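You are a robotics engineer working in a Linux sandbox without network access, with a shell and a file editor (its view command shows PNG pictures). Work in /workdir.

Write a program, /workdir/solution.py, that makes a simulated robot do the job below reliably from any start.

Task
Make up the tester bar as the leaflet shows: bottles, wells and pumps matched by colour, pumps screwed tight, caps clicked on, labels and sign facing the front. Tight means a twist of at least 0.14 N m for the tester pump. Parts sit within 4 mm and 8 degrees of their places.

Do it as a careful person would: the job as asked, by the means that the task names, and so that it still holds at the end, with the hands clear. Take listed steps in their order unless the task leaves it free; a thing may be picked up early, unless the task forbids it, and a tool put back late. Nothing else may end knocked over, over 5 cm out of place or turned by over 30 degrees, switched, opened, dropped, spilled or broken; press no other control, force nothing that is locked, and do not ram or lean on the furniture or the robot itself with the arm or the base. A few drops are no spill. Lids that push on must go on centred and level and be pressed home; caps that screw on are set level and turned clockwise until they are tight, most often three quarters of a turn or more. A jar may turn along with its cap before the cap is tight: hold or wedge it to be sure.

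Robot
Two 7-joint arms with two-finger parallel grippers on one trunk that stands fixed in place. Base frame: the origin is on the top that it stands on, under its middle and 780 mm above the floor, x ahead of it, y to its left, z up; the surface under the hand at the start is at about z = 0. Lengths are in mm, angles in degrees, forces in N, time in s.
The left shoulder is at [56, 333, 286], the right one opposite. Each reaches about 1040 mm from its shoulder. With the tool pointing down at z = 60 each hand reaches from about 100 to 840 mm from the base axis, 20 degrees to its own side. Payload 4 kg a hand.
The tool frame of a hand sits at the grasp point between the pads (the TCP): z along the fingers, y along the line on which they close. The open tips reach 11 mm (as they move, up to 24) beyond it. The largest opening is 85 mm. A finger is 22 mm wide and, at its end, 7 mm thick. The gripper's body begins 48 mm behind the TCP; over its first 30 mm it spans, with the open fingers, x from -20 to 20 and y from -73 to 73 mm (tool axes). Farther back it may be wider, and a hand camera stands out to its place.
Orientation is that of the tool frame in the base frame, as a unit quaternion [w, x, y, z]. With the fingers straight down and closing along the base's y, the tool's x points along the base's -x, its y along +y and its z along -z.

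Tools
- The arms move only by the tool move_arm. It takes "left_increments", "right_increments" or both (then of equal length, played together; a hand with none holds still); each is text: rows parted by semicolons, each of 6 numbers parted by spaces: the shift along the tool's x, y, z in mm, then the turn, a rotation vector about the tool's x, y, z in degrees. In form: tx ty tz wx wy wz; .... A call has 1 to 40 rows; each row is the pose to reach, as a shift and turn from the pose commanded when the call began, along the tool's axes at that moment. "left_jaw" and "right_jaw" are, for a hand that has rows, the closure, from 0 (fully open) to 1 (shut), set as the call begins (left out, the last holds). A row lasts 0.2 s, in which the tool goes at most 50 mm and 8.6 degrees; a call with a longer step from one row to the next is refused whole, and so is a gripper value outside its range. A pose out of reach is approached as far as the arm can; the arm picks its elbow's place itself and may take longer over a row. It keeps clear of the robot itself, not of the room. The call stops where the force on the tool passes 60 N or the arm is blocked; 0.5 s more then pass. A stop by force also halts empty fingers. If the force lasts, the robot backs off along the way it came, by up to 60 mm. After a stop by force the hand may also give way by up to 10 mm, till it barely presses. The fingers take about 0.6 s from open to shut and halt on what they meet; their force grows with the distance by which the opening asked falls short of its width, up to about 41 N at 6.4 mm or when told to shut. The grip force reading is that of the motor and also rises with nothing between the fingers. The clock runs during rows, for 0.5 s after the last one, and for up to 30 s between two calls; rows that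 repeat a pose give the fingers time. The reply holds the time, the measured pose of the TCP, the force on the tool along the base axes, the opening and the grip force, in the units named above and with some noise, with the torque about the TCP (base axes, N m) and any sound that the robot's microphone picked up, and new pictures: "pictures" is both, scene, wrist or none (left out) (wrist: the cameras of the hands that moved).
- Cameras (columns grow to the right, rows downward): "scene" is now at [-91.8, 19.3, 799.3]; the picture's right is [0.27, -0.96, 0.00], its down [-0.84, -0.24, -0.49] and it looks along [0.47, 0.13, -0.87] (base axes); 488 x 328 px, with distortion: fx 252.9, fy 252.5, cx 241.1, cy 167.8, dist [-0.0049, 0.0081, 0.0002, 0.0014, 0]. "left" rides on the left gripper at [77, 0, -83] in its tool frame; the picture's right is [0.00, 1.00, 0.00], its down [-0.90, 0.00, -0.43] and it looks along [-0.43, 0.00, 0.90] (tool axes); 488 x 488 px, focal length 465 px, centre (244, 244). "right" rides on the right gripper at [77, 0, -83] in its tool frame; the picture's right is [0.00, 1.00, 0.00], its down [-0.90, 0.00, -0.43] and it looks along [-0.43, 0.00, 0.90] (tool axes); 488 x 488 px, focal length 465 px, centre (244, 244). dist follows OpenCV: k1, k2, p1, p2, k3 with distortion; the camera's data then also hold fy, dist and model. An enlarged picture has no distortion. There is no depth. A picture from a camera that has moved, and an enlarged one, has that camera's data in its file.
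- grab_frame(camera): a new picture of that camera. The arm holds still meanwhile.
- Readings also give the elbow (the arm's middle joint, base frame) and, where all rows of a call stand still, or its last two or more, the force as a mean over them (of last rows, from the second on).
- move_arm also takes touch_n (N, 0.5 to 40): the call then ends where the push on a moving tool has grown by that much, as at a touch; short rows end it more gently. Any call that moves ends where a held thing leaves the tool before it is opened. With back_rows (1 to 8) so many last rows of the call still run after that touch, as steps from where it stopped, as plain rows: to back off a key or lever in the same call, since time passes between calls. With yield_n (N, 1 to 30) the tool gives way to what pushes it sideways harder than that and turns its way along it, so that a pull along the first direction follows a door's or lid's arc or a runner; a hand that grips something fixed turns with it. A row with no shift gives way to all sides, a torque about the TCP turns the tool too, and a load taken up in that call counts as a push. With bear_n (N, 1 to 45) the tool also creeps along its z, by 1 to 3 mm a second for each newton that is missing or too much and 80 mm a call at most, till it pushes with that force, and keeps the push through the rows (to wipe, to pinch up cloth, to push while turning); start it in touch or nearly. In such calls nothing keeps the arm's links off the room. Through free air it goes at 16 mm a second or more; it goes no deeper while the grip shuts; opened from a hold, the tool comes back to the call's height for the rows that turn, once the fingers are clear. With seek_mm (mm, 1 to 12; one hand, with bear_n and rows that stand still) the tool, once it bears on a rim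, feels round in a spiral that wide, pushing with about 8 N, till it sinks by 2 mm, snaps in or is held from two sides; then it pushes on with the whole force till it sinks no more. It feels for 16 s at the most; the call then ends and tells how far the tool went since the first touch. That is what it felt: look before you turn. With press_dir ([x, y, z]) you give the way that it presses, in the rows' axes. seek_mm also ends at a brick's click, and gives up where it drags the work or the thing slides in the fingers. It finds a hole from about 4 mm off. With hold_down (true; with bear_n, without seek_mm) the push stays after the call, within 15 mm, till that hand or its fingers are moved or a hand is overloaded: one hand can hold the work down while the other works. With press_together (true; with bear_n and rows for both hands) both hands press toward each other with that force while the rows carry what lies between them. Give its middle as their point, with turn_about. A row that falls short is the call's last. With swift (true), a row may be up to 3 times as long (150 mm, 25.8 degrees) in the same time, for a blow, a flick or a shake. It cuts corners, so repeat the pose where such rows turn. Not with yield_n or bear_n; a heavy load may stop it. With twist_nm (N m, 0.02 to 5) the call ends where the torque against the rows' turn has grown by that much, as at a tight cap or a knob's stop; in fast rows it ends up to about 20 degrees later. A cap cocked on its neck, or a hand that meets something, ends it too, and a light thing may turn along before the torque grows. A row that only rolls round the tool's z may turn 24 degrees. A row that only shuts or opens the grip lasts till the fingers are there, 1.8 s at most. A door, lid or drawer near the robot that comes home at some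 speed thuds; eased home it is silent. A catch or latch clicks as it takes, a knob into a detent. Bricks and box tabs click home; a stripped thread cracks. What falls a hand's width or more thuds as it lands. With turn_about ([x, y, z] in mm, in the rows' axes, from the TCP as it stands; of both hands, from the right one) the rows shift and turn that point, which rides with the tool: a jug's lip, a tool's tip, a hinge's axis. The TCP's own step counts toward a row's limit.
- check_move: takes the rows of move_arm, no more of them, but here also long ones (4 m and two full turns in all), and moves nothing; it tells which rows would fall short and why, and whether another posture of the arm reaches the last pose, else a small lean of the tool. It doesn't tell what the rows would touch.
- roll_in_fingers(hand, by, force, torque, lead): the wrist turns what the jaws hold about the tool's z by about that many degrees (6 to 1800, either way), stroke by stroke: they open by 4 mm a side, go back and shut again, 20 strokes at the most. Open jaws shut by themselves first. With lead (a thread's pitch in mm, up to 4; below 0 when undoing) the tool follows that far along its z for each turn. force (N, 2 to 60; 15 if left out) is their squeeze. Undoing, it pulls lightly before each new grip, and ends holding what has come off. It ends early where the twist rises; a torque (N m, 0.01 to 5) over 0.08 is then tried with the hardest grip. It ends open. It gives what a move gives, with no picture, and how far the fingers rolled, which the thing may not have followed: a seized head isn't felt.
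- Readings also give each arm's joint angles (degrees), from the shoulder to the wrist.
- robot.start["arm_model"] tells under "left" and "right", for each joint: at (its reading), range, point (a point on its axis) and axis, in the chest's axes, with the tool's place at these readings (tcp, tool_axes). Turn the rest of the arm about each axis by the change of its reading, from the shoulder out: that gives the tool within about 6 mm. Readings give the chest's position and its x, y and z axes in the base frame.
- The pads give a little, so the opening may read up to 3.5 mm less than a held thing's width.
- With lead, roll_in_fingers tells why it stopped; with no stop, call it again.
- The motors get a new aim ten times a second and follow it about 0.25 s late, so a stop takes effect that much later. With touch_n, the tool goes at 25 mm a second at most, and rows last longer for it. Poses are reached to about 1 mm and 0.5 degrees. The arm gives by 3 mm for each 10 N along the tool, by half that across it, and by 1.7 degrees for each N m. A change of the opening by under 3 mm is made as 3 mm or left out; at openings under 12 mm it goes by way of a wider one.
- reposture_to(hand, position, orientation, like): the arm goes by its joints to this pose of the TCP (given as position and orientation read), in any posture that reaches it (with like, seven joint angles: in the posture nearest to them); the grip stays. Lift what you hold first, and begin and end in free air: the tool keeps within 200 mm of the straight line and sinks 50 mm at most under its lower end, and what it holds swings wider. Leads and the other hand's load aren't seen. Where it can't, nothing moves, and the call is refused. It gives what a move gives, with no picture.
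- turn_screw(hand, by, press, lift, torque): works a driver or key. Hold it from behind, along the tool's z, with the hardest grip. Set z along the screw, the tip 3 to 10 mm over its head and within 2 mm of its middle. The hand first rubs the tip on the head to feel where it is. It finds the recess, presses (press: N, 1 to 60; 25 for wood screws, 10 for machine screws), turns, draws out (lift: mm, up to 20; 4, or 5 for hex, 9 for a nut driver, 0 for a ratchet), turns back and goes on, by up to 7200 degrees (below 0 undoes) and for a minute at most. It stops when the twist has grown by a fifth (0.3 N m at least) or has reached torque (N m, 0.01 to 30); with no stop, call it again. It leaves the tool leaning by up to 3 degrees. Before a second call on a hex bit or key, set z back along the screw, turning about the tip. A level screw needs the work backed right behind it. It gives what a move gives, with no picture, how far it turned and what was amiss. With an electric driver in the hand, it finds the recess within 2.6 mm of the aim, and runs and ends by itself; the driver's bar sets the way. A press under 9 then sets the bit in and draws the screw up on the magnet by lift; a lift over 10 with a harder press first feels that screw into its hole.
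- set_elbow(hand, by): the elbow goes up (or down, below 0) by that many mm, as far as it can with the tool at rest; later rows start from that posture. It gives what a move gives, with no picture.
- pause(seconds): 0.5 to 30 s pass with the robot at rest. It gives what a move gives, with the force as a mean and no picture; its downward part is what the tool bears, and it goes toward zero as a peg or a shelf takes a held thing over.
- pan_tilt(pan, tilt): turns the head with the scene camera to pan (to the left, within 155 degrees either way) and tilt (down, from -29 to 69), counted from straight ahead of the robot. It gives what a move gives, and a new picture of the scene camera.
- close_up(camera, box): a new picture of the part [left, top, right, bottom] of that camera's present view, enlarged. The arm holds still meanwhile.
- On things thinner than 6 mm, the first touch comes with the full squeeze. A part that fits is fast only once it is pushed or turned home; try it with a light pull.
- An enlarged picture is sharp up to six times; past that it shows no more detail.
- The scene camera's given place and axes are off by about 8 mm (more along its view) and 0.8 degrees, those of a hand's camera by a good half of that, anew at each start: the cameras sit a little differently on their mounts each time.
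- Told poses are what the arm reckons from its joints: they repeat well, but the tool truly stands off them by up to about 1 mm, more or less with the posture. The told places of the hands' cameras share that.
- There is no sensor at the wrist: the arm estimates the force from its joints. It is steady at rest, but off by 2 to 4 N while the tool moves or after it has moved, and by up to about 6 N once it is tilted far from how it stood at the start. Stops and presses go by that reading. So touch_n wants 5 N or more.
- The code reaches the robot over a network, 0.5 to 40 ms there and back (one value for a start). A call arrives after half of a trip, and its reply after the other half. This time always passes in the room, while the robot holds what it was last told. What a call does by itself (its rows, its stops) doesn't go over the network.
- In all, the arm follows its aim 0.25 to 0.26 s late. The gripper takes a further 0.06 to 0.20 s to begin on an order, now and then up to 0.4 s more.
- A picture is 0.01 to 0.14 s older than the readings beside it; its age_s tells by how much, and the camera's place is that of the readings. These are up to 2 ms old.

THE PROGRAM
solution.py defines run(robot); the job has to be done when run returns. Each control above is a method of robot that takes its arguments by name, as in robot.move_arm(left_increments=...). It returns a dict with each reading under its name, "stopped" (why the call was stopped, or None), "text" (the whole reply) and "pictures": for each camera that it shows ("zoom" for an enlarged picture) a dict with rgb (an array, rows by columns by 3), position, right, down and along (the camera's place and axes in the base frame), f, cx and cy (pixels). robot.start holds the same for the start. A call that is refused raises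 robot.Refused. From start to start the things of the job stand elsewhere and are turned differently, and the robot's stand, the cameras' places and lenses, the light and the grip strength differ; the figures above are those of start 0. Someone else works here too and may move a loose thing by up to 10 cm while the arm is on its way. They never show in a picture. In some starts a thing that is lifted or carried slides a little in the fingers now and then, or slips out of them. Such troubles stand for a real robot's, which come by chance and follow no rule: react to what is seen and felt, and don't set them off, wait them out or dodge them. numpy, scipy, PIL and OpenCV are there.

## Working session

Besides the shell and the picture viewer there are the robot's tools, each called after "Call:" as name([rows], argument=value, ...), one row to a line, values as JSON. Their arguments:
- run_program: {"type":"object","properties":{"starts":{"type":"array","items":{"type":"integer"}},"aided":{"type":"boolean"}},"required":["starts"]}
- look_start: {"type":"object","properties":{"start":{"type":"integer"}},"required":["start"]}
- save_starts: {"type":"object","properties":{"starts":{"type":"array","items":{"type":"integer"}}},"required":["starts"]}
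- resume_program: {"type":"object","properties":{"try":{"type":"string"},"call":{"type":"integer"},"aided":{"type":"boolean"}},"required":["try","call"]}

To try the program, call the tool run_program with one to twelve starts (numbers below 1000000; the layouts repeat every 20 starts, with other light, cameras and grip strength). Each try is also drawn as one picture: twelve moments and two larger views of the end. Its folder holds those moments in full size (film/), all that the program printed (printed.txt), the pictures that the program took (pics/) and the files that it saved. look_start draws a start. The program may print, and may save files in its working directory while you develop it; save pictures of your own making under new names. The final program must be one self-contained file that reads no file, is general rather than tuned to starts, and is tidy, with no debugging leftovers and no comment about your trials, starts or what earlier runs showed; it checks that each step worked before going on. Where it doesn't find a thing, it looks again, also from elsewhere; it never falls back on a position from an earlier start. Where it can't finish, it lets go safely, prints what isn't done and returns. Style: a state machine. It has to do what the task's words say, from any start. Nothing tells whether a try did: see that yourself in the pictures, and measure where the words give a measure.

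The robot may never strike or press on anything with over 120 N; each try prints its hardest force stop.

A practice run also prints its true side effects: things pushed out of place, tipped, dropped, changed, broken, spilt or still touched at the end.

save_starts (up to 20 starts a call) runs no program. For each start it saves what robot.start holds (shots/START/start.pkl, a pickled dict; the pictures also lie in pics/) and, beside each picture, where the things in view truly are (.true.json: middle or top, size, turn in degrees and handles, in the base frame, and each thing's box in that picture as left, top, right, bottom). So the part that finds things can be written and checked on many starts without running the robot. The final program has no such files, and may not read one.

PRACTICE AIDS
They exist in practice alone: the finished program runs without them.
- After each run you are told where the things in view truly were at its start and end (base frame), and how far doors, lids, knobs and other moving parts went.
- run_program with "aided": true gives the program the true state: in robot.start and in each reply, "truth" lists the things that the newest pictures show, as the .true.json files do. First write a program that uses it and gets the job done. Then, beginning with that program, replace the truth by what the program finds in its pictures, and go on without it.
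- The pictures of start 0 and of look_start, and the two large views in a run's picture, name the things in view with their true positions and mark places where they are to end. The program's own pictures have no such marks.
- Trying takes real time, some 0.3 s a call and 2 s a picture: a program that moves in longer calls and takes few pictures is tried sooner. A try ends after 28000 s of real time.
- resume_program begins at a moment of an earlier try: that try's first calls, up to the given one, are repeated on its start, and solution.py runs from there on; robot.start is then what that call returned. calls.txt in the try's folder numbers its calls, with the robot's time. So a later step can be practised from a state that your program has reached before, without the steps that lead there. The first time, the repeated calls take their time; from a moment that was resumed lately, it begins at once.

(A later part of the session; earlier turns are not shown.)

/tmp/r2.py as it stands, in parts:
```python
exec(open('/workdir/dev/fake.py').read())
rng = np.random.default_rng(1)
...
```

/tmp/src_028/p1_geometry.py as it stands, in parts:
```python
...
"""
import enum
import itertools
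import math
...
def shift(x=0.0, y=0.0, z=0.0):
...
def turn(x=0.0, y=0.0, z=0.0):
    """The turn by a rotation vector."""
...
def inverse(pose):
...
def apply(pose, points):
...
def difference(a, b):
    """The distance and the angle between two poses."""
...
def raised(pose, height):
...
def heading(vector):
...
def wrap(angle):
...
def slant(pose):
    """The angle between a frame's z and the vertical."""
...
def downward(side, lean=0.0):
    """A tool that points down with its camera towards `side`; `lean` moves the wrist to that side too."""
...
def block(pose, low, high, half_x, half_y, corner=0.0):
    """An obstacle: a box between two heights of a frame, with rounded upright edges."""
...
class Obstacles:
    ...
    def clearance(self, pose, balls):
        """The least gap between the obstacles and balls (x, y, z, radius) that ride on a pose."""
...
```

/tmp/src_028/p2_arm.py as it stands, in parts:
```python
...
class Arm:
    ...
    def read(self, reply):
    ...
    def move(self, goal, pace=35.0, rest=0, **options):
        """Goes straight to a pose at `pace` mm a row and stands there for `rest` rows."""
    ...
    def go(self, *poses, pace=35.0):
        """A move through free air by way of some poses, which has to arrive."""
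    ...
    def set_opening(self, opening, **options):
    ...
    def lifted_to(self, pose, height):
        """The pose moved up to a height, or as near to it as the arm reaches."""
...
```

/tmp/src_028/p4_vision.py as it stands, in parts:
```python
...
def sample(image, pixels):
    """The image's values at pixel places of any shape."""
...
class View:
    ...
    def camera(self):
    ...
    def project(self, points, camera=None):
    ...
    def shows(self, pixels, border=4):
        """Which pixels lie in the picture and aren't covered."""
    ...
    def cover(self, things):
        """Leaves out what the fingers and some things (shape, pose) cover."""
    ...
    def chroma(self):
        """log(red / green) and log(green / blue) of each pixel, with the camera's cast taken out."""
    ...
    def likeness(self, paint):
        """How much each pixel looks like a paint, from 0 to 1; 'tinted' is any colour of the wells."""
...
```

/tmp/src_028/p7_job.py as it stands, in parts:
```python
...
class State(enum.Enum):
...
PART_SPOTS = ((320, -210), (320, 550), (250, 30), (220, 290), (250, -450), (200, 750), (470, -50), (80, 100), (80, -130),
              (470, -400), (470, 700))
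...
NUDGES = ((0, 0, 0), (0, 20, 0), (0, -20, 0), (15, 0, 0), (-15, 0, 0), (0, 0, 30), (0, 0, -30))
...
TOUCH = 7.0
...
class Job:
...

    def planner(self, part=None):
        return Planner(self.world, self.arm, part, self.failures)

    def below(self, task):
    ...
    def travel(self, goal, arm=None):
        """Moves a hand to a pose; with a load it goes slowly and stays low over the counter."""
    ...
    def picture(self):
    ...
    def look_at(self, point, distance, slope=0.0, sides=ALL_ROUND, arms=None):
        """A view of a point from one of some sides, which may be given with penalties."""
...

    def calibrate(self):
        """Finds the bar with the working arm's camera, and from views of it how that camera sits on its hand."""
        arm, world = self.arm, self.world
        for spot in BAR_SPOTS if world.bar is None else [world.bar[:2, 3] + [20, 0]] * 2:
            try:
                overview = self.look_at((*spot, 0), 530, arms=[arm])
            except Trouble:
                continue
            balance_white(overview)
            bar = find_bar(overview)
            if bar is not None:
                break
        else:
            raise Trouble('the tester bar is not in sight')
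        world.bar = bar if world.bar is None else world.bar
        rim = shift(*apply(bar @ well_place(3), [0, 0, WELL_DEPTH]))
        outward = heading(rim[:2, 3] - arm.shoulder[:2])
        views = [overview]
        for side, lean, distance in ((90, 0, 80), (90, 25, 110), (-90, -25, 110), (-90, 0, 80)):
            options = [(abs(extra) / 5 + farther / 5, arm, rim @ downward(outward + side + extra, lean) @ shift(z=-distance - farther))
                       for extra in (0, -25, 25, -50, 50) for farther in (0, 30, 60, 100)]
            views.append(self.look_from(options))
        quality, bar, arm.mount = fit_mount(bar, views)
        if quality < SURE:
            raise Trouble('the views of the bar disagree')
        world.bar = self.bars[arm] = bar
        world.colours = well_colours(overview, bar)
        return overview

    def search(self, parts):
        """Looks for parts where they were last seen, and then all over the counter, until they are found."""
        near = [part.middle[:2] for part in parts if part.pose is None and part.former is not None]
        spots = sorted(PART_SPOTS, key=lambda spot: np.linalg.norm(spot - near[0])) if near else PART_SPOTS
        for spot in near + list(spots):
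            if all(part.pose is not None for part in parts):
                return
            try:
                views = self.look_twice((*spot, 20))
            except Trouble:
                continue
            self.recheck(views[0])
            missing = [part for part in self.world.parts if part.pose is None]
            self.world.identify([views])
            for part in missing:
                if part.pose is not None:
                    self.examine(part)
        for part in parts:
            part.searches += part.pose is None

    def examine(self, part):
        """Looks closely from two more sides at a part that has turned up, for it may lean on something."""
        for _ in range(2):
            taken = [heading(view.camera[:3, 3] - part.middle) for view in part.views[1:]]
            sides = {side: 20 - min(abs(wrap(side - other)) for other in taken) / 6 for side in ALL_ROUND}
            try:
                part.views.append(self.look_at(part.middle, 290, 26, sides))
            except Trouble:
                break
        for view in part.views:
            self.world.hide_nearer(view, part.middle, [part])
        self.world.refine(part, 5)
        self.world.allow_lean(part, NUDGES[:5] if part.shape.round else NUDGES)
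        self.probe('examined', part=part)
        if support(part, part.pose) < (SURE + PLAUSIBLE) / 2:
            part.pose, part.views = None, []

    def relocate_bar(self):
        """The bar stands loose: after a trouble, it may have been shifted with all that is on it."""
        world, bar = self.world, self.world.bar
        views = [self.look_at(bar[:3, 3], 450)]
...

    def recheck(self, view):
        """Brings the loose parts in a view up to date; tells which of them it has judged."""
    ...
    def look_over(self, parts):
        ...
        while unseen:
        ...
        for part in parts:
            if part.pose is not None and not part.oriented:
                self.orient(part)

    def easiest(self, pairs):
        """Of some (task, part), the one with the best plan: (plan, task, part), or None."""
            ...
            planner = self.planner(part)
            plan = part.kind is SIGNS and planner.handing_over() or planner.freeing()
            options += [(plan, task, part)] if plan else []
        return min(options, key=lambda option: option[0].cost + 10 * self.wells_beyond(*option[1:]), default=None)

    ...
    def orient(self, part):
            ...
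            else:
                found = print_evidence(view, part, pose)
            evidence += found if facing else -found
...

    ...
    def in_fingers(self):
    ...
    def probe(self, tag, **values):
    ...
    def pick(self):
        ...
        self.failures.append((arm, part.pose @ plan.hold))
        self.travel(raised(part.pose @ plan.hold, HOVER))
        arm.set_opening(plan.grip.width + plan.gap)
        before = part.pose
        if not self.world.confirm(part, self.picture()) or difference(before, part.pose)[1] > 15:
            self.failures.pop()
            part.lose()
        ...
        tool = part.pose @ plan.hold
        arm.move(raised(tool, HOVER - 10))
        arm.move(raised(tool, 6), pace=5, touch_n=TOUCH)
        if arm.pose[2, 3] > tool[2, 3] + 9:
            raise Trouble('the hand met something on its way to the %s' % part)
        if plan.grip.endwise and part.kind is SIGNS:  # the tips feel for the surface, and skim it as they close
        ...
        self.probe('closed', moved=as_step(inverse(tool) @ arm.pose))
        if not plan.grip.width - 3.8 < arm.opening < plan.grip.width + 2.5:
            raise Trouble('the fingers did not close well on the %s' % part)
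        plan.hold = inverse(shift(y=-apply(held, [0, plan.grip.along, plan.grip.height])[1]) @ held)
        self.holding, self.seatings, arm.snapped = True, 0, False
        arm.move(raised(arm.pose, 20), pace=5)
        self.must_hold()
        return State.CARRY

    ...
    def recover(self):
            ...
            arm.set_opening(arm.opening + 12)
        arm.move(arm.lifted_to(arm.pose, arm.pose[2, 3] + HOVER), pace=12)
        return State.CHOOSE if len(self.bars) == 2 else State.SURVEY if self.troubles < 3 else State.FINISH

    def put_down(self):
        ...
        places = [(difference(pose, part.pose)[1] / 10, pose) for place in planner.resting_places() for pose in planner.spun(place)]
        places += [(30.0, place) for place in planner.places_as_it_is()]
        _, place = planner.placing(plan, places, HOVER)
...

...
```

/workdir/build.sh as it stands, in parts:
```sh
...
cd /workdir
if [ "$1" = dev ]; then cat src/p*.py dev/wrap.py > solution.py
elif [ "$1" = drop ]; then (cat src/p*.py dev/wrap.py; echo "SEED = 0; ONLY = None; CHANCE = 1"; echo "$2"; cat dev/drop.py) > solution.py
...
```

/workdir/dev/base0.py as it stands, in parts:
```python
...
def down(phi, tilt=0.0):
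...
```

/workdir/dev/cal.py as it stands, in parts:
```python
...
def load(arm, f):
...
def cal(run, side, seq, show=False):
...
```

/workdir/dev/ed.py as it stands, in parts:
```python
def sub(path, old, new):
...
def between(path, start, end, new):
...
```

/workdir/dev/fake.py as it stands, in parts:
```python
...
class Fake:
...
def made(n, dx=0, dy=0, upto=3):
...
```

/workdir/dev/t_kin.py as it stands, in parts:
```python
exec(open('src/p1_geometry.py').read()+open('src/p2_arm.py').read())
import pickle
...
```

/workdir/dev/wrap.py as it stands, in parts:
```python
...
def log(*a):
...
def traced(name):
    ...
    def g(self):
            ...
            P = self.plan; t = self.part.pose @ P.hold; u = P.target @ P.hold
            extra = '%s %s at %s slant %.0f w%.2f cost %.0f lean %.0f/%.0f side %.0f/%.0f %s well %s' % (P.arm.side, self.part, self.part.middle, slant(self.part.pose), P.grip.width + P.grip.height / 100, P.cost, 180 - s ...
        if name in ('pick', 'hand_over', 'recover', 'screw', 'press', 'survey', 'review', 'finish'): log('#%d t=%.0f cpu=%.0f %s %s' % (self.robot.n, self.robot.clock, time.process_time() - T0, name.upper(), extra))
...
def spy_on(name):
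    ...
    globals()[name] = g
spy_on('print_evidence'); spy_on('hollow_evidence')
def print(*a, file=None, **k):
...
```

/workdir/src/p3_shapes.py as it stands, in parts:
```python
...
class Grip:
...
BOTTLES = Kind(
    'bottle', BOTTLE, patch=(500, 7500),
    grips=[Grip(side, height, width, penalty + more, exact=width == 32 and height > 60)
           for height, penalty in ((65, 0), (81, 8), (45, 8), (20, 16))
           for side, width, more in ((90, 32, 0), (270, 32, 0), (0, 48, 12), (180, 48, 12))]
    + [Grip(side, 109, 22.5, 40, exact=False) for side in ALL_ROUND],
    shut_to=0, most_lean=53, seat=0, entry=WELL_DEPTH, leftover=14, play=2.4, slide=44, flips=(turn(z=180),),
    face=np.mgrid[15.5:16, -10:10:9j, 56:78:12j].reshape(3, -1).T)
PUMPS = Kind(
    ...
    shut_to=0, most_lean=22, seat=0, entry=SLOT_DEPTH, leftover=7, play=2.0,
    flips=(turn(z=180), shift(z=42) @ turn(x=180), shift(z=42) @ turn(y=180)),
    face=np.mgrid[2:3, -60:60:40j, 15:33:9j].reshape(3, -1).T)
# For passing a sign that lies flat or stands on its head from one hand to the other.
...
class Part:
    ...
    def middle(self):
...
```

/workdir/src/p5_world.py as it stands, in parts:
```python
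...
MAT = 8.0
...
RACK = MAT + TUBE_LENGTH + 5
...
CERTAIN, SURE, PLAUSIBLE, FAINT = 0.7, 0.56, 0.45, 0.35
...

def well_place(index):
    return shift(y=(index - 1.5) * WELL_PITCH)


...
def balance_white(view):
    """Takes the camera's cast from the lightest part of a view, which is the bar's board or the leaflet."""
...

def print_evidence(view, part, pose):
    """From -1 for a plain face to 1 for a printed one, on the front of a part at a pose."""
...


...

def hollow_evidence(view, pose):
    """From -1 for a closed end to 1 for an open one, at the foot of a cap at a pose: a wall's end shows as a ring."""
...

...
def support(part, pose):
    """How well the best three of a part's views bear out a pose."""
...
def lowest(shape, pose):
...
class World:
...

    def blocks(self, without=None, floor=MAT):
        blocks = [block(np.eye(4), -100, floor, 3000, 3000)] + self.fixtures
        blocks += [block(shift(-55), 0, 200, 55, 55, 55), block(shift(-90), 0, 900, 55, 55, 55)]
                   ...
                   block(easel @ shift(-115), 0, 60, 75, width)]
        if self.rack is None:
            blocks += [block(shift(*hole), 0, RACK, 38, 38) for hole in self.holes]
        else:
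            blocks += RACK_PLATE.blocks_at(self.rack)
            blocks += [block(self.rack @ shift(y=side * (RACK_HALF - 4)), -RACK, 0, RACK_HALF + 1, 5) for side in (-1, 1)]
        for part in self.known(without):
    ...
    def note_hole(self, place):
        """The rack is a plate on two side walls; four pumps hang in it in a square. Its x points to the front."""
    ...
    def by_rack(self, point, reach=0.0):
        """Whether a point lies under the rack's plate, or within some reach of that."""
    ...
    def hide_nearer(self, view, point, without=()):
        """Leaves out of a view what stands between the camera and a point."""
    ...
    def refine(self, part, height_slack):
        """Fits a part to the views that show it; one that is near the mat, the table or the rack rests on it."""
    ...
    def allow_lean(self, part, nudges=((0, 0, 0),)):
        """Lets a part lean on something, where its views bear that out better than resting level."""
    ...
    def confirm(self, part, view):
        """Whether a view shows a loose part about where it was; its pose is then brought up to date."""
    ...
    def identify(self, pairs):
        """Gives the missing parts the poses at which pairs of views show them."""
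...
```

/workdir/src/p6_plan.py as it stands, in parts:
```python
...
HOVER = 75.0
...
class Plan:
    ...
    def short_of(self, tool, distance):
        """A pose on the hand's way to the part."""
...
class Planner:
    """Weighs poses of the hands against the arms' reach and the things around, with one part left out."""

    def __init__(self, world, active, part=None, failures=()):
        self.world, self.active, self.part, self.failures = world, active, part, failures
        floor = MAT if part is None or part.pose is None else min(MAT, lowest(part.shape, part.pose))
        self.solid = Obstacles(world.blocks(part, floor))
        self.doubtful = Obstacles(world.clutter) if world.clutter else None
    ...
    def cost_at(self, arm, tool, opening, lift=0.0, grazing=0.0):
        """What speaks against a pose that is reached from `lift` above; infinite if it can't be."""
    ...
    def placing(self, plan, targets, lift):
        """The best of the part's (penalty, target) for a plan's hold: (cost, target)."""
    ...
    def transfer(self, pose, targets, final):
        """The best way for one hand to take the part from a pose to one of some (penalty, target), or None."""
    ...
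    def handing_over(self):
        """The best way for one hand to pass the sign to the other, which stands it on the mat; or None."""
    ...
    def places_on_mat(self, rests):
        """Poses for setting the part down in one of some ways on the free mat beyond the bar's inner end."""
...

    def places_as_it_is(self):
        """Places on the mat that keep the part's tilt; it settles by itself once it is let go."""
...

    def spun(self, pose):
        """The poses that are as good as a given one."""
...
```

```bash
cd /workdir && cat > /tmp/e3.py <<'EOF'
import sys; sys.path.insert(0, '/workdir/dev')
from ed import *
between('src/p6_plan.py', "    def places_as_it_is(self):", "    def spun(self, pose):", '''    def places_like(self, pose):
        """Places on the mat that keep a tilt of the part; it settles by itself once it is let go."""
        shape = self.part.shape
        return self.places_on_mat([shift(*-apply(pose, shape.middle)[:2], -lowest(shape, pose)) @ pose])

    def freeing(self):
        """A way to get the part out of a tight spot into the open, or None."""
        places = [(0.0, place) for place in self.places_like(self.part.pose)
                  if np.linalg.norm(apply(place, self.part.shape.middle) - self.part.middle) > 40]
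        return self.transfer(self.part.pose, places, False)

    def reaching_in(self):
        """A way to draw the part out from under the rack and into the open, or None."""
        part, plans = self.part, []
        corners = apply(part.pose, part.shape.solids[0][0])
        for arm, side, lean, (back, rise), gap in itertools.product(
                self.world.arms, range(0, 360, 10), (25, 35, 45, 53, 60, 66, 72), ((9, 6), (14, 4), (19, 3), (19, 0)), (12, 5)):
            tool = raised(shift(*part.middle), rise) @ downward(side, -lean) @ shift(z=-back)
            along = abs(part.pose[:3, 2] @ tool[:3, 1])
            grip = Grip(side, 0, round(np.ptp(corners @ tool[:3, 1])), 100 * along * math.sqrt(1 - along ** 2), exact=False)
            plan = Plan(grip.penalty + back - 3 * gap + 40, arm, grip, inverse(part.pose) @ tool, final=False, gap=gap, sidelong=True)
            if self.cost_at(arm, tool, grip.width + gap) < math.inf:
                plan.cost += max(self.cost_at(arm, plan.short_of(tool, distance), grip.width + gap) for distance in np.linspace(0, HOVER, 6))
                plans.append(plan)
        for plan in sorted(plans, key=lambda plan: plan.cost):
            cost, plan.target = self.placing(plan, [(0.0, place) for place in self.places_like(downward(0, -40) @ inverse(plan.hold))], HOVER)
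            if plan.cost + cost < math.inf:
                return plan
        return None

''')
sub('src/p7_job.py', "planner.places_as_it_is()", "planner.places_like(part.pose)")
EOF
python /tmp/e3.py && python /tmp/r2.py && cat > /tmp/r3.py <<'EOF'
exec(open('/workdir/dev/fake.py').read())
rng = np.random.default_rng(int(sys.argv[1])); tally = {}
for n in range(int(sys.argv[2])):
    dx, dy = [(0, 0), (0, 0), (0, 0), (0, -50), (-50, 0), (-50, -50)][n % 6]
    job = made(0, dx, dy, 2); w = job.world
    for x, y in itertools.product((370, 440), (-171, -241)): w.note_hole(np.array([x + dx, y + dy], float))
    w.clutter = [block(shift(250 + dx, -320 + dy), 0, 80, 29, 17)]
    part = w.parts[8]
    while True:
        d, a = rng.uniform(50, 100), rng.uniform(0, 6.283)
        xy = np.array([281, rng.choice([-168, -240])]) + d * np.array([np.cos(a), np.sin(a)])
        part.pose = shift(xy[0] + dx, xy[1] + dy, 8) @ turn(z=rng.uniform(0, 360)) @ CAP.rests[int(rng.random() < 0.3)]
        if -262 < xy[1] < -150 and xy[0] > 300 and Obstacles(w.blocks(part, -50)).clearance(part.pose, CAP.balls) > -1: break
    part.former = part.pose; task = job.tasks[8]; t = time.time()
    best = job.easiest([(task, part)]); t = time.time() - t
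    how = 'plain' if best else 'reach' if job.planner(part).reaching_in() else 'NONE'
    tally[how] = tally.get(how, 0) + 1
    if how == 'NONE': print(how, dx, dy, 'depth %.0f y %.0f slant %.0f yaw %.0f  %.0fs' % (xy[0] - 338, xy[1] + 206, slant(part.pose), heading(part.pose[:2, 2]), t), flush=True)
print(tally)
EOF
timeout 500 python /tmp/r3.py 1 60
```

```text
0 0 [ 405. -206.   98.] 180.0
  depth -15 lllll lllll llLlL llLlL llLlL 1.0s
  depth   5 .LlLl llLlL llLlL ll.l. ..... 0.8s
  depth  25 ..... llLlL llLlL ll.l. ..... 0.8s
  depth  43 ..... ..... ll.l. ..... ..... 0.8s
-50 0 [ 355. -206.   98.] 180.0
  depth -15 lllll lllll llLlL llLlL llLlL 0.9s
  depth   5 .LlLl llLlL llLlL ll.l. ..... 0.7s
  depth  25 ..... llLlL llLlL ll.l. ..... 0.8s
  depth  43 ..... ..... ll.l. ..... ..... 0.7s
-50 -50 [ 355. -256.   98.] 180.0
  depth -15 lLlLl lLlLl llLll llLlL llLlL 0.7s
  depth   5 lLlLl lLLLL llLlL ll.l. ..... 0.7s
  depth  25 ..... lLLLL ll... ..... ..... 0.7s
  depth  43 ..... ..... ..... ..... ..... 0.7s
NONE 0 0 depth 31 y 18 slant 0 yaw 0  3s
NONE 0 0 depth 8 y 38 slant 0 yaw 0  2s
NONE 0 -50 depth 12 y 33 slant 90 yaw 146  1s
NONE -50 0 depth 41 y 33 slant 0 yaw 0  3s
NONE 0 0 depth 15 y -32 slant 90 yaw -86  1s
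NONE 0 0 depth -1 y 40 slant 90 yaw 156  1s
NONE 0 0 depth 10 y -37 slant 90 yaw -16  1s
NONE 0 -50 depth 12 y 22 slant 90 yaw -117  1s
NONE 0 0 depth 24 y -34 slant 0 yaw 0  2s
{'plain': 42, 'NONE': 9, 'reach': 9}
```

```bash
cd /workdir && cat > /tmp/e4.py <<'EOF'
import sys; sys.path.insert(0, '/workdir/dev')
from ed import *
sub('src/p5_world.py', "    def blocks(self, without=None, floor=MAT):\n", '''    def blocks(self, without=None, floor=MAT, hollow=True):
        """What is in the way; the room under the rack is free only if that is taken as `hollow`."""
''')
sub('src/p5_world.py', "        if self.rack is None:\n            blocks += [block(shift(*hole)", "        if self.rack is None or not hollow:\n            blocks += [block(shift(*hole)")
sub('src/p6_plan.py', "    def __init__(self, world, active, part=None, failures=()):", "    def __init__(self, world, active, part=None, failures=(), hollow=False):")
sub('src/p6_plan.py', "Obstacles(world.blocks(part, floor))", "Obstacles(world.blocks(part, floor, hollow))")
sub('src/p7_job.py', """    def planner(self, part=None):
        return Planner(self.world, self.arm, part, self.failures)
""", """    def planner(self, part=None, hollow=False):
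        return Planner(self.world, self.arm, part, self.failures, hollow)
""")
sub('src/p7_job.py', """            plan = part.kind is SIGNS and planner.handing_over() or planner.freeing()
""", """            plan = (part.kind is SIGNS and planner.handing_over() or planner.freeing()
                    or self.world.by_rack(part.middle, 40) and self.planner(part, hollow=True).reaching_in())
""")
sub('src/p7_job.py', """    def calibrate(self):""", '''    def look_under_rack(self, point):
        """Two views of a point under the rack's plate, from its front and from low down."""
        front = heading(self.world.rack[:2, 0])
        first = self.look_at(point, 300, 45, {front + side: abs(side - 15) / 2 for side in range(0, 31, 10)})
        return first, self.look_at(point, 300, 45, {front - side: abs(side - 15) / 2 for side in range(0, 31, 10)})

    def calibrate(self):''')
between('src/p7_job.py', "    def search(self, parts):", "    def relocate_bar(self):", '''    def search(self, parts):
        """Looks for parts where they were last seen, under the rack, and then all over the counter, until they are found."""
        near = [part.middle[:2] for part in parts if part.pose is None and part.former is not None]
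        spots = sorted(PART_SPOTS, key=lambda spot: np.linalg.norm(spot - near[0])) if near else PART_SPOTS
        looks = [(self.look_twice, (*spot, 20)) for spot in near + list(spots)]
        if self.world.rack is not None:
            close = any(self.world.by_rack((*spot, 20), 160) for spot in near)
            looks.insert(len(near) if close else len(looks), (self.look_under_rack, apply(self.world.rack, [40, 0, 20 - RACK])))
        for look, point in looks:
            if all(part.pose is not None for part in parts):
                return
            try:
                views = look(point)
            except Trouble:
                continue
            self.recheck(views[0])
            missing = [part for part in self.world.parts if part.pose is None]
            self.world.identify([views])
            for part in missing:
                if part.pose is not None:
                    self.examine(part)
        for part in parts:
            part.searches += part.pose is None

    def examine(self, part):
        """Looks closely from two more sides at a part that has turned up, for it may lean on something."""
        with contextlib.suppress(Trouble):
            if self.world.by_rack(part.middle, 20):
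                part.views += self.look_under_rack(part.middle)
            while len(part.views) < 4:
                taken = [heading(view.camera[:3, 3] - part.middle) for view in part.views[1:]]
                sides = {side: 20 - min(abs(wrap(side - other)) for other in taken) / 6 for side in ALL_ROUND}
                part.views.append(self.look_at(part.middle, 290, 26, sides))
        for view in part.views:
            self.world.hide_nearer(view, part.middle, [part])
        self.world.refine(part, 5)
        self.world.allow_lean(part, NUDGES[:5] if part.shape.round else NUDGES)
        self.probe('examined', part=part)
        if support(part, part.pose) < (SURE + PLAUSIBLE) / 2:
            part.pose, part.views = None, []

''')
sub('src/p1_geometry.py', "import enum\n", "import contextlib\nimport enum\n")
sub('src/p7_job.py', """        self.travel(raised(part.pose @ plan.hold, HOVER))
        arm.set_opening(plan.grip.width + plan.gap)
        before = part.pose
        if not self.world.confirm(part, self.picture()) or difference(before, part.pose)[1] > 15:
""", """        self.travel(plan.short_of(part.pose @ plan.hold, HOVER))
        arm.set_opening(plan.grip.width + plan.gap)
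        before = part.pose
        if not plan.sidelong and (not self.world.confirm(part, self.picture()) or difference(before, part.pose)[1] > 15):
""")
sub('src/p7_job.py', """        arm.move(raised(tool, HOVER - 10))
        arm.move(raised(tool, 6), pace=5, touch_n=TOUCH)
        if arm.pose[2, 3] > tool[2, 3] + 9:
""", """        arm.move(plan.short_of(tool, HOVER - 10))
        arm.move(plan.short_of(tool, 6), pace=5, touch_n=TOUCH)
        if difference(arm.pose, tool)[0] > 9.5:
""")
sub('src/p7_job.py', """        if not plan.grip.width - 3.8 < arm.opening < plan.grip.width + 2.5:
""", """        if not (self.in_fingers() if plan.sidelong else plan.grip.width - 3.8 < arm.opening < plan.grip.width + 2.5):
""")
sub('src/p7_job.py', "        arm.move(raised(arm.pose, 20), pace=5)\n", "        arm.move(plan.short_of(arm.pose, HOVER if plan.sidelong else 20), pace=5)\n")
sub('src/p7_job.py', """        arm.move(arm.lifted_to(arm.pose, arm.pose[2, 3] + HOVER), pace=12)
        return State.CHOOSE if""", """        if self.world.by_rack(arm.pose[:3, 3], 15):
            arm.move(arm.pose @ shift(z=-HOVER), pace=8)
        arm.move(arm.lifted_to(arm.pose, arm.pose[2, 3] + HOVER), pace=12)
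        return State.CHOOSE if""")
sub('src/p7_job.py', """            if part.pose is not None and not part.oriented:
""", """            if part.pose is not None and not part.oriented and not self.world.by_rack(part.middle):
""")
EOF
python /tmp/e4.py && sed -i 's/job.planner(part).reaching_in()/None/' /tmp/r3.py && sed -i "s/how = 'plain' if best else .*/how = 'NONE' if not best else 'reach' if best[0].sidelong else 'plain'/" /tmp/r3.py && timeout 500 python /tmp/r3.py 1 60; cat dev/drop.py | head -60
```

```text
NONE 0 0 depth 31 y 18 slant 0 yaw 0  3s
NONE -50 -50 depth -1 y 25 slant 90 yaw 145  2s
NONE 0 0 depth 9 y 31 slant 0 yaw 0  4s
NONE 0 0 depth 8 y 38 slant 0 yaw 0  4s
NONE 0 -50 depth 12 y 33 slant 90 yaw 146  2s
NONE -50 0 depth 41 y 33 slant 0 yaw 0  4s
NONE 0 0 depth 15 y -32 slant 90 yaw -86  2s
NONE -50 -50 depth 1 y 30 slant 0 yaw 0  3s
NONE 0 0 depth -1 y 40 slant 90 yaw 156  2s
NONE 0 0 depth 10 y -37 slant 90 yaw -16  2s
NONE -50 -50 depth -2 y 34 slant 0 yaw 0  3s
NONE 0 -50 depth 12 y 22 slant 90 yaw -117  2s
NONE -50 -50 depth 1 y 28 slant 0 yaw 0  3s
NONE 0 -50 depth 8 y 31 slant 0 yaw 0  3s
NONE 0 0 depth 24 y -34 slant 0 yaw 0  3s
NONE 0 0 depth 2 y 30 slant 0 yaw 0  3s
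{'reach': 26, 'plain': 18, 'NONE': 16}

# ======== forced drops
class Drop: armed = None
RNG = None
_play, _swing, _pick, _identify, _init = Arm.play, Arm.swing_to, Job.pick, World.identify, Job.__init__
def init(self, robot):
    global RNG, JOB
    _init(self, robot); JOB = self
    RNG = np.random.default_rng(SEED + int(np.asarray(robot.start['pictures']['scene']['rgb'], np.int64).sum() % 100000))
    if ONLY: self.tasks = [t for t in self.tasks if (t.kind.name, t.well) in ONLY]
Job.__init__ = init
def pick(self):
    Drop.armed = None
    r = _pick(self); name = self.part.kind.name
    if DROPS.get(name, 0) > 0 and slant(self.part.pose) < 5 and RNG.random() < CHANCE:
        far = np.linalg.norm((self.plan.target @ self.plan.hold - self.arm.pose)[:2, 3])
        Drop.armed = (self.arm.pose[:2, 3].copy(), RNG.uniform(0.02, 0.95) * far, name)
    return r
Job.pick = pick
def let_fall(arm, rows):
    DROPS[Drop.armed[2]] -= 1; Drop.armed = None
    log('  FORCED DROP', JOB.part, 'foot at', (arm.pose @ inverse(JOB.plan.hold))[:3, 3])
    _play(arm, rows or [arm.pose] * 4, arm.opening + 9)
    raise Trouble('dropped')
def play(self, poses, opening=None, **k):
    if Drop.armed and JOB.holding and not k and opening is None:
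        hit = [i for i, p in enumerate(poses) if np.linalg.norm(p[:2, 3] - Drop.armed[0]) > Drop.armed[1]]
        if hit:
            if hit[0] > 1: _play(self, poses[:hit[0] - 1])
            let_fall(self, poses[max(hit[0] - 1, 0):hit[0] + 2])
    return _play(self, poses, opening, **k)
def swing(self, pose):
    if Drop.armed and JOB.holding and np.linalg.norm(pose[:2, 3] - Drop.armed[0]) > Drop.armed[1]:
        for p in self.way_through([self.pose, pose], 3)[1:]:
            _play(self, rows_between(self.pose, p, 40))
            if np.linalg.norm(p[:2, 3] - Drop.armed[0]) > Drop.armed[1]: break
        let_fall(self, None)
    return _swing(self, pose)
Arm.play, Arm.swing_to = play, swing
FORCE = globals().get('FORCE', {})
_picking, _release = Planner.picking, Job.release
def picking(self, pose, arm, grips, lean):
    todo = FORCE.get(self.part.kind.name)
    if todo and pose is self.part.pose and self.part.former is not None and slant(pose) > 45:
        grips = [g for g in grips if g.height == todo[0]]
    return _picking(self, pose, arm, grips, lean)
def release(self):
    todo = FORCE.get(self.part.kind.name)
    if todo and self.plan.grip.height == todo[0]: todo.pop(0)
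    return _release(self)
Planner.picking, Job.release = picking, release
```

```bash
cd /workdir && python - <<'EOF'
import sys; sys.path.insert(0, '/workdir/dev')
from ed import *
sub('src/p5_world.py', "side * (RACK_HALF - 4)), -RACK, 0, RACK_HALF + 1, 5)", "side * (RACK_HALF - 3)), -RACK, 0, RACK_HALF + 1, 4)")
sub('src/p6_plan.py', "(19, 0)), (12, 5)):", "(19, 0)), (12, 6, 3)):")
EOF
cat > /tmp/l1.py <<'EOF'
__name__ = 'x'
exec(open('/workdir/dev/cal.py').read())
import re, os
rows = []; seen = set()
for run in sorted(os.listdir('/workdir/runs'))[::-1]:
    st = int(run.split('start')[-1]); lg = '/workdir/runs/%s/log.txt' % run
    if st in seen or int(run[:3]) < 14 or not os.path.exists(lg): continue
    txt = open(lg).read(); m = re.search(r'left mount \[([^\]]*)\]', txt); n = txt.split('PICK')[0].count('print_evidence')
    if not m or n < 4: continue
    seen.add(st)
    job = Job(Fake(0)); arm = job.arms[1]; arm.mount = np.array(m[1].split(), float)
    fs = sorted(glob.glob('/workdir/runs/%s/pics/*_left.png' % run), key=lambda f: int(os.path.basename(f).split('_')[0]))
    k = 5 * txt.count('survey the views')
    balance_white(load(arm, fs[1][:-4]))
    true = {}
    for f in glob.glob('/workdir/shots/%d/pics/*.true.json' % (st % 20)):
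        for t in json.load(open(f))['things']:
            if t['name'] == 'tester bottle': true[tuple(t['centre'])] = t
    cols = {c: np.array(p.split(), float) for c, p in re.findall(r'(\w+) bottle \[([^\]]*)\]', txt.split('PICK')[0])}
    for f in fs[9 + k:9 + k + n]:
        v = load(arm, f[:-4])
        for c, p in cols.items():
            t = min(true.values(), key=lambda t: np.linalg.norm(t['centre'] - p))
            if np.linalg.norm(t['centre'] - p) > 6: continue
            yaw = t.get('yaw', t.get('turn'))
            for back in (0, 1):
                pose = shift(*t['centre'][:2], 8) @ turn(z=yaw - 90 + 180 * back)
                eye = apply(inverse(pose), v.camera[:3, 3]) - BOTTLE.middle
                if eye[0] / np.linalg.norm(eye) < 0.22: continue
                v.cover([(BOTTLE, shift(*o['centre'][:2], 8) @ turn(z=o.get('yaw', o.get('turn')) - 90)) for o in true.values() if o is not t and np.linalg.norm(o['centre'] - v.camera[:3, 3]) < np.linalg.norm(t['centre'] - v.camera[:3, 3]) + 15])
                pts = np.mgrid[15.5:16, -10:10:9j, 20:90:36j].reshape(3, -1).T
                px = v.project(apply(pose, pts)); ok = v.shows(px)
                if ok.mean() < 0.6: continue
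                rows.append(dict(run=run, c=c, back=back, pts=pts, ok=ok, chroma=sample(v.chroma(), px), rgb=sample(v.rgb, px), own=sample(v.likeness(c), px), cos=eye[0] / np.linalg.norm(eye)))
pickle.dump(rows, open('/tmp/labels.pkl', 'wb')); print(len(rows), len(seen), sum(r['back'] for r in rows))
rows.sort(key=lambda r: (r['back'], r['c']))
im = np.hstack([np.pad((r['rgb'] * r['ok'][:, None]).reshape(9, 36, 3).transpose(1, 0, 2)[::-1], ((1, 1), (0, 1), (0, 0))) for r in rows])
W = 400; im = np.pad(im, ((0, 0), (0, -im.shape[1] % W), (0, 0))); im = np.vstack(np.split(im, im.shape[1] // W, 1))
Image.fromarray(cv2.resize(np.clip(im * 1.4, 0, 255).astype(np.uint8), None, fx=4, fy=4, interpolation=cv2.INTER_NEAREST)).save('/tmp/s1.png')
EOF
python /tmp/l1.py
```

```text
373 29 137
```

View /tmp/s1.png

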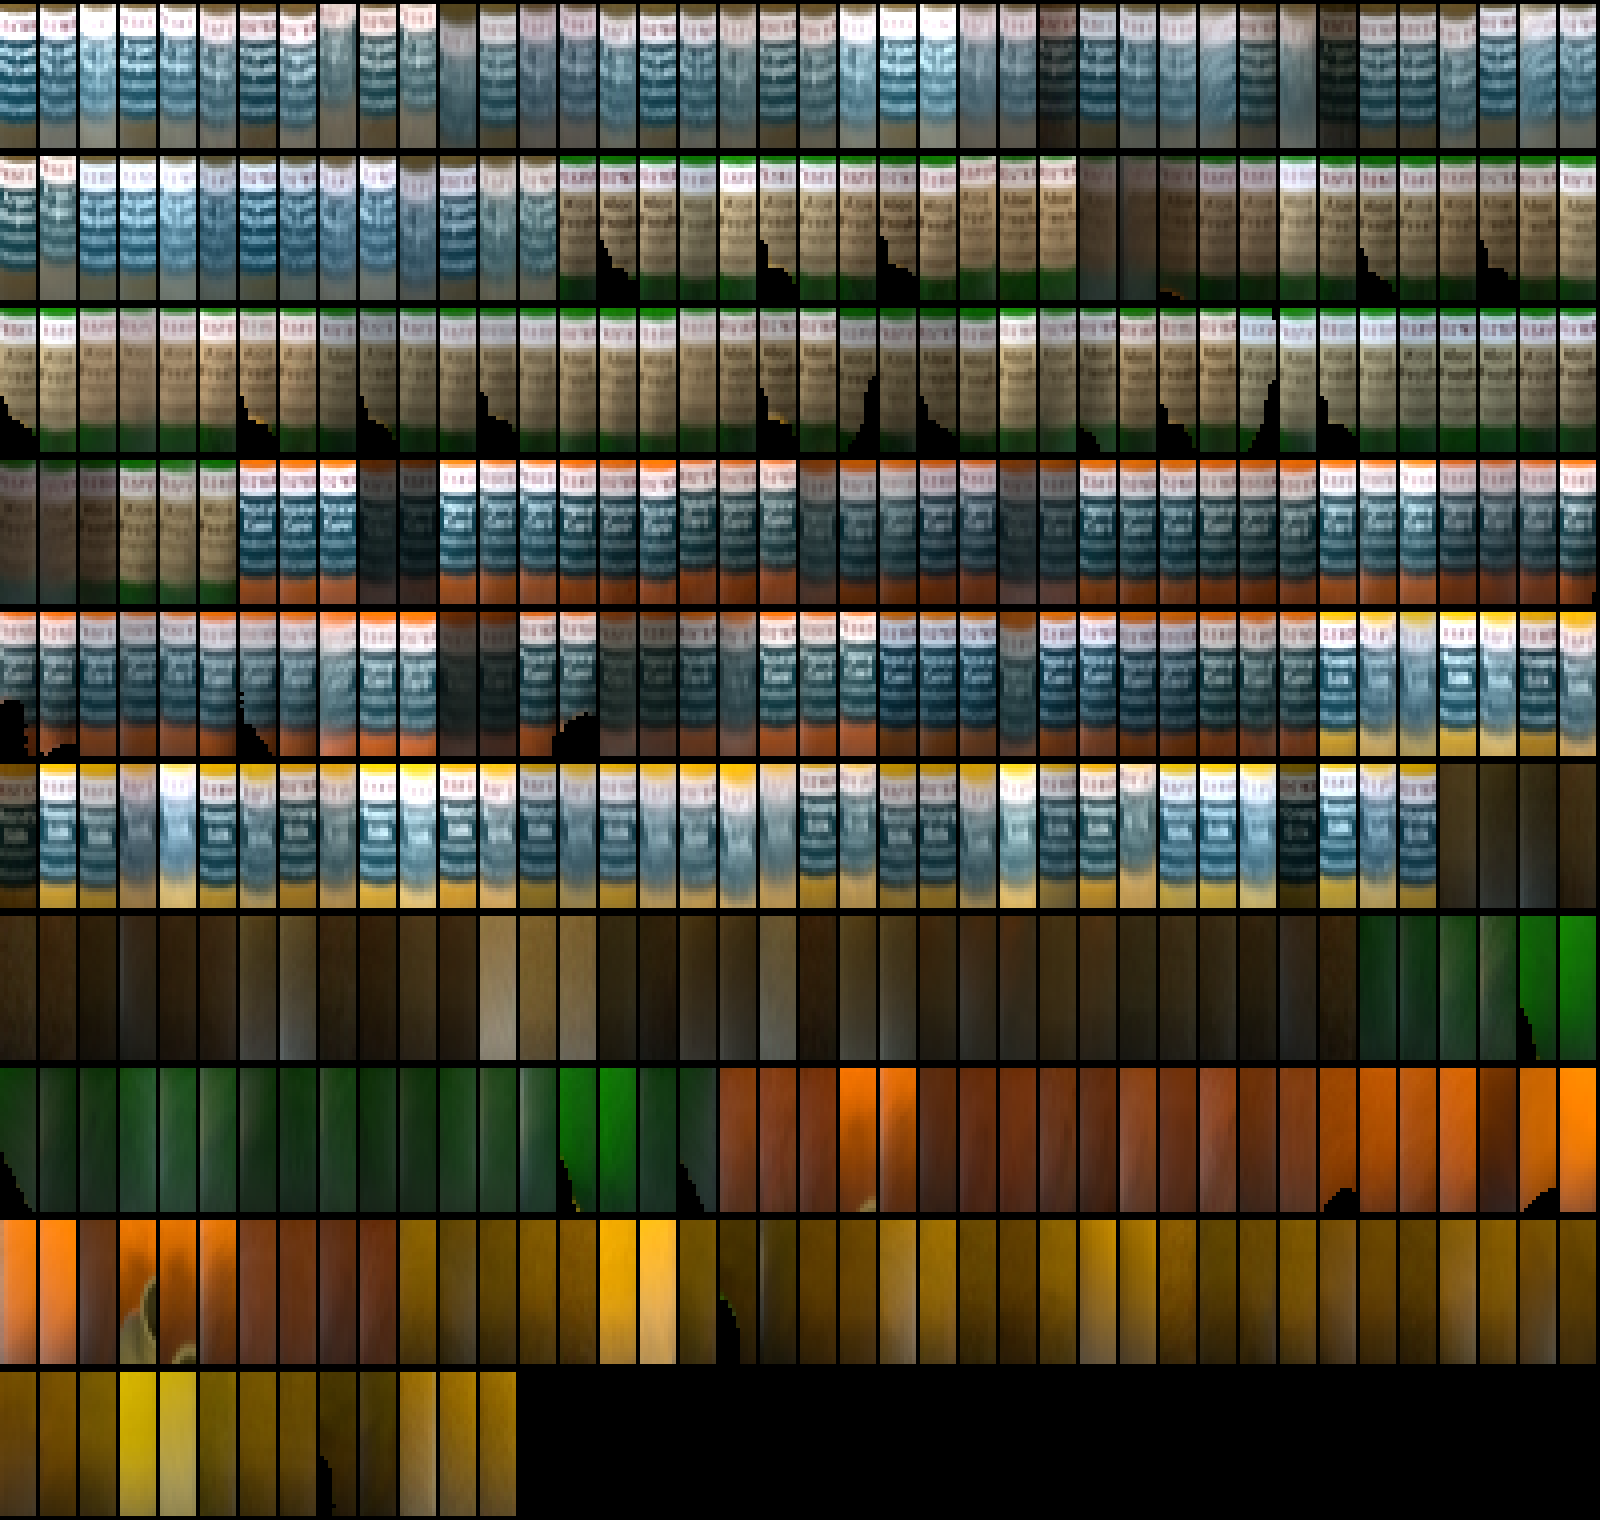

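```bash
cd /workdir && cat > /tmp/l2.py <<'EOF'
import pickle, numpy as np, warnings
warnings.simplefilter('ignore')
rows = pickle.load(open('/tmp/labels.pkl', 'rb'))
def feat(r, k):
    logs = np.log(r['rgb'] + 12).reshape(9, 36, 3).copy(); logs[~r['ok'].reshape(9, 36)] = np.nan
    logs = logs[:, 14:]
    if k == 0: d = logs[:, 4:] - logs[:, :-4]
    else: d = logs[:, 4:-4] - (logs[:, 8:] + logs[:, :-8]) / 2
    return np.nanmax(np.linalg.norm(np.nanmedian(d, 0), axis=1))
for k in (0, 1):
    for c in ('brown', 'orange', 'yellow', 'green'):
        f = sorted(feat(r, k) for r in rows if r['c'] == c and not r['back']); b = sorted(feat(r, k) for r in rows if r['c'] == c and r['back'])
        print(k, c, 'front', np.round(f[:5], 2), round(np.median(f), 2), 'back', np.round(b[-5:], 2), round(np.median(b), 2))
EOF
python /tmp/l2.py
```

```text
0 brown front [0.7  0.85 1.02 1.05 1.08] 1.46 back [0.12 0.12 0.13 0.14 0.17] 0.1
0 orange front [1.08 1.18 1.19 1.2  1.26] 1.71 back [0.27 0.29 0.29 0.3  0.35] 0.19
0 yellow front [0.78 0.82 0.84 0.92 0.94] 1.71 back [0.33 0.38 0.43 0.46 0.47] 0.15
0 green front [0.65 0.93 0.98 1.06 1.3 ] 2.71 back [0.26 0.29 0.32 0.34 0.36] 0.2
1 brown front [0.42 0.5  0.52 0.53 0.57] 0.78 back [0.08 0.08 0.08 0.08 0.11] 0.04
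1 orange front [0.51 0.54 0.61 0.64 0.64] 0.91 back [0.11 0.11 0.12 0.12 0.14] 0.07
1 yellow front [0.39 0.4  0.45 0.45 0.48] 0.83 back [0.12 0.12 0.13 0.18 0.18] 0.05
1 green front [0.35 0.47 0.49 0.58 0.7 ] 1.27 back [0.12 0.13 0.13 0.13 0.14] 0.07
```

```bash
cd /workdir && for f in runs/02[378]*/log.txt runs/019*/log.txt; do awk '/^cap of/{c++} /print_evidence/{if(c>=3) printf "%s ", $2} END{printf "| "}' $f; done; echo; grep -n "face" src/*.py | grep -v surface | cut -c1-160
```

```text
0.68 | 0.64 | 0.76 | 0.69 | 0.73 | -0.72 0.69 | 0.65 | -0.63 0.70 | 0.65 | 0.66 | 0.61 | 0.71 | 0.69 | 0.72 | 0.67 | 0.66 | 0.64 | 0.63 | -0.72 0.71 | -1.00 0.60 | 0.67 -0.57 0.82 0.80 0.81 -0.65 -0.62 -0.62 -0.69 | 0.67 -0.52 | 0.71 -0.55 | 0.69 -0.62 | 
src/p3_shapes.py:10:    rims: sharp edges (corners, paint, whether it bounds a hole, whether it faces up or down).
src/p3_shapes.py:120:    face: np.ndarray = None   # points of the print on its front
src/p3_shapes.py:131:    face=np.mgrid[15.5:16, -10:10:9j, 56:78:12j].reshape(3, -1).T)
src/p3_shapes.py:147:    face=np.mgrid[2:3, -60:60:40j, 15:33:9j].reshape(3, -1).T)
src/p5_world.py:73:    """From -1 for a plain face to 1 for a printed one, on the front of a part at a pose."""
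src/p5_world.py:74:    pixels = view.project(apply(pose, part.kind.face))
src/p5_world.py:76:    if len(pixels) < 0.4 * len(part.kind.face):
src/p5_world.py:82:    """Whether the sign's large red letters lie on the left of its face, as they do when it is the right way up."""
src/p5_world.py:83:    left, right = sample(view.likeness('red'), view.project(apply(pose, SIGNS.face))).reshape(2, -1).mean(1)
src/p7_job.py:301:        """Makes out a part's printed face or a cap's open end, looking at one side and, in doubt, at the other."""
```

```bash
cd /workdir && cat > /tmp/e5.py <<'EOF'
import sys; sys.path.insert(0, '/workdir/dev')
from ed import *
sub('src/p3_shapes.py', "    face: np.ndarray = None   # points of the print on its front\n", "")
sub('src/p3_shapes.py', "flips=(turn(z=180),),\n    face=np.mgrid[15.5:16, -10:10:9j, 56:78:12j].reshape(3, -1).T)", "flips=(turn(z=180),))")
sub('src/p3_shapes.py', "shift(z=42) @ turn(y=180)),\n    face=np.mgrid[2:3, -60:60:40j, 15:33:9j].reshape(3, -1).T)", "shift(z=42) @ turn(y=180)))")
between('src/p5_world.py', "def print_evidence(view, part, pose):", "def hollow_evidence", '''def label_evidence(view, pose):
    """From -1 for a plain face to 1 for a labelled one, on the front of a bottle at a pose: a label shows sharp bands."""
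    columns = [pixels for pixels in view.project(apply(pose, BOTTLE_FACE)) if view.shows(pixels).all()]
    if len(columns) < 3:
        return 0.0
    logs = np.log(sample(view.rgb, np.array(columns)) + 12)
    bands = np.median(logs[:, 4:-4] - (logs[:, 8:] + logs[:, :-8]) / 2, 0)
    return float(np.clip(np.log2(np.linalg.norm(bands, axis=1).max() / 0.25 + 1e-6), -1, 1))


def print_evidence(view, pose):
    """From -1 for a plain red face to 1 for a printed one, on the front of the sign at a pose."""
    pixels = view.project(apply(pose, SIGN_FACE))
    pixels = pixels[view.shows(pixels)]
    if len(pixels) < 0.4 * len(SIGN_FACE):
        return 0.0
    return 1 - 2 * float(sample(view.likeness('red'), pixels).mean())


def reads_upright(view, pose):
    """Whether the sign's large red letters lie on the left of its face, as they do when it is the right way up."""
    left, right = sample(view.likeness('red'), view.project(apply(pose, SIGN_FACE))).reshape(2, -1).mean(1)
    return left > right


''')
sub('src/p5_world.py', "\n\ndef well_place(index):", """BOTTLE_FACE = np.mgrid[15.5:16, -10:10:9j, 46:88:22j][:, 0].transpose(1, 2, 0)
SIGN_FACE = np.mgrid[2:3, -60:60:40j, 15:33:9j].reshape(3, -1).T


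def well_place(index):""")
sub('src/p7_job.py', "found = print_evidence(view, part, pose)", "found = label_evidence(view, pose) if kind is BOTTLES else print_evidence(view, pose)")
sub('dev/wrap.py', "spy_on('print_evidence');", "spy_on('print_evidence'); spy_on('label_evidence');")
sub('dev/wrap.py', "'final' if P.final else 'STAGE'", "'final' if P.final else 'SIDELONG' if P.sidelong else 'STAGE'")
EOF
python /tmp/e5.py && sed -n 1,16p src/p5_world.py && grep -E -B12 -A2 "does not get tight" runs/028_start56/log.txt | cut -c1-140 | grep -v "^screw" | head -70; grep -E -B22 -A2 "TROUBLE #643" runs/028_start40/log.txt | cut -c1-150
```

```text
# ---------------------------------------------------------------- what is where

MAT = 8.0
WELL_FLOOR = MAT + BAR_HEIGHT - WELL_DEPTH
RACK = MAT + TUBE_LENGTH + 5
SHELF_BEHIND, WALL_BEHIND = 270.0, 400.0
CERTAIN, SURE, PLAUSIBLE, FAINT = 0.7, 0.56, 0.45, 0.35
# log(red / green) and log(green / blue) of the wells, in the order of COLOURS
WELL_CHROMA = np.array([[0.14, 0.3], [0.56, 0.5], [0.24, 0.8], [-0.6, 0.6]])
BOTTLE_FACE = np.mgrid[15.5:16, -10:10:9j, 46:88:22j][:, 0].transpose(1, 2, 0)
SIGN_FACE = np.mgrid[2:3, -60:60:40j, 15:33:9j].reshape(3, -1).T


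def well_place(index):
  #369 stroke 535 tw 0.05 F [0.  0.8 0.3] STOP
  #371 stroke 545 tw 0.03 F [-2.3 -0.5 -0.2] 
  #379 stroke 664 tw -0.01 F [-1.   0.1  1.5] 
  #383 stroke 675 tw 0.05 F [-0.2  1.4  0.3] STOP
  #385 stroke 684 tw 0.08 F [-1.7  0.9  1.3] 
  #392 stroke 688 tw 0.06 F [0.  1.3 1.2] STOP
  #394 stroke 697 tw 0.05 F [-0.5  1.1  1. ] 
  #402 stroke 817 tw -0.16 F [-1.2  2.4  0.4] 
  #409 stroke 838 tw 0.04 F [-0.7  1.5  0.2] STOP
  #411 stroke 848 tw -0.11 F [-1.7 -0.8 -0.1] 
  #417 stroke 892 tw -0.04 F [-0.4  0.3  1.5] STOP
  #419 stroke 901 tw -0.05 F [-0.4  0.9  1.2] 
TROUBLE #420 screw the green pump does not get tight
#420 t=679 cpu=35 RECOVER 
  #428 bar 0.77 0.8 1.1 0.05
--
  #816 stroke 550 tw -0.06 F [ 0.5  0.  -0.3] 
  #823 stroke 568 tw -0.09 F [-0.3  1.5 -0.6] STOP
  #825 stroke 577 tw -0.01 F [-1.2  1.4 -0.7] 
  #832 stroke 624 tw 0.09 F [-0.5  0.3  2.9] STOP
  #834 stroke 634 tw -0.16 F [-0.1  2.2  0.5] 
  #841 stroke 670 tw -0.12 F [0.1 1.8 1.7] STOP
  #843 stroke 679 tw -0.16 F [-1.1 -0.6  0.9] 
  #851 stroke 798 tw -0.01 F [-0.2  2.2 -0.1] 
  #858 stroke 815 tw -0.11 F [-0.6  1.5  1.7] STOP
  #860 stroke 824 tw -0.08 F [-0.3  1.   1.8] 
  #867 stroke 909 tw 0.06 F [ 0.4  1.3 -1.1] STOP
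  #869 stroke 919 tw 0.05 F [-1.  -0.1  1. ] 
TROUBLE #870 screw the yellow pump does not get tight
#870 t=1415 cpu=44 RECOVER 
  #879 bar 0.78 0.8 0.4 0.11
  #547 target [0. 0.] m 0.00
  #551 grip [ 0.1 -0.   0.  -0.   0.   0. ] m 0.61>0.63 open 29.7 TRUE [-4.   0.6  1.7] tilt 1
  #551 target [1.2 0.4] m 0.37
  #558 poke pump [0. 0.] gap 7.9 lat [0.2 0.2] F [1.5 1.8 1.6] touch
  #563 poke pump [0.6 1. ] gap 7.7 lat [-0.1  0.6] F [2.  1.  3.3] touch
  #566 poke pump [-0.6 -1. ] gap 7.9 lat [0.2 0. ] F [1.7 0.5 1.9] touch
  #571 poke pump [-0.6  1. ] gap 8.0 lat [-0.6  0.2] F [1.7 0.9 1.7] touch
  #576 poke pump [ 0.6 -1. ] gap 7.7 lat [ 0.5 -0.2] F [2.5 0.6 2.6] touch
  #581 poke pump [1.2 0. ] gap 7.6 lat [-0.2  0.7] F [2.4 1.1 1.3] touch
  #586 poke pump [-1.2  0. ] gap 8.0 lat [0.2 0.5] F [ 2.3 -0.1  2.8] touch
  #590 poke pump [1.8 1. ] gap 7.7 lat [-0.   0.9] F [-0.4  0.9  1.8] touch
  #595 poke pump [-1.8 -1. ] gap 8.1 lat [0.7 0.6] F [2.2 1.6 2.3] touch
  #600 poke pump [-1.8  1. ] gap 8.2 lat [0.4 0.6] F [ 1.6 -0.1  2.5] touch
  #605 poke pump [ 1.8 -1. ] gap 7.8 lat [0.6 0.7] F [1.1 0.8 2.1] touch
  #608 poke pump [0. 2.] gap 7.7 lat [0.1 0.5] F [ 1.9 -1.5  4. ] touch
  #613 poke pump [ 0. -2.] gap 7.8 lat [0.4 0.3] F [ 0.8 -0.7  3.5] touch
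  #618 poke pump [2.4 0. ] gap 7.7 lat [0.3 0.7] F [ 1.7 -0.3  2.9] touch
  #623 poke pump [-2.4  0. ] gap 8.3 lat [0.5 0.6] F [1.7 0.6 3. ] touch
  #628 poke pump [3.6 0. ] gap 7.7 lat [0.4 1. ] F [1.  1.3 2.5] touch
  #632 poke pump [-3.6  0. ] gap 8.4 lat [ 0.3 -0. ] F [2.3 1.1 1.1] touch
  #637 poke pump [4.8 0. ] gap 8.0 lat [-0.1  1. ] F [2.2 0.6 3.3] touch
  #642 poke pump [-4.8  0. ] gap 8.7 lat [0.7 0.2] F [-0.2  0.9  3.3] touch
TROUBLE #643 seat the green pump does not go into its place
seat: the green pump does not go into its place
#643 t=920 cpu=54 RECOVER 
```

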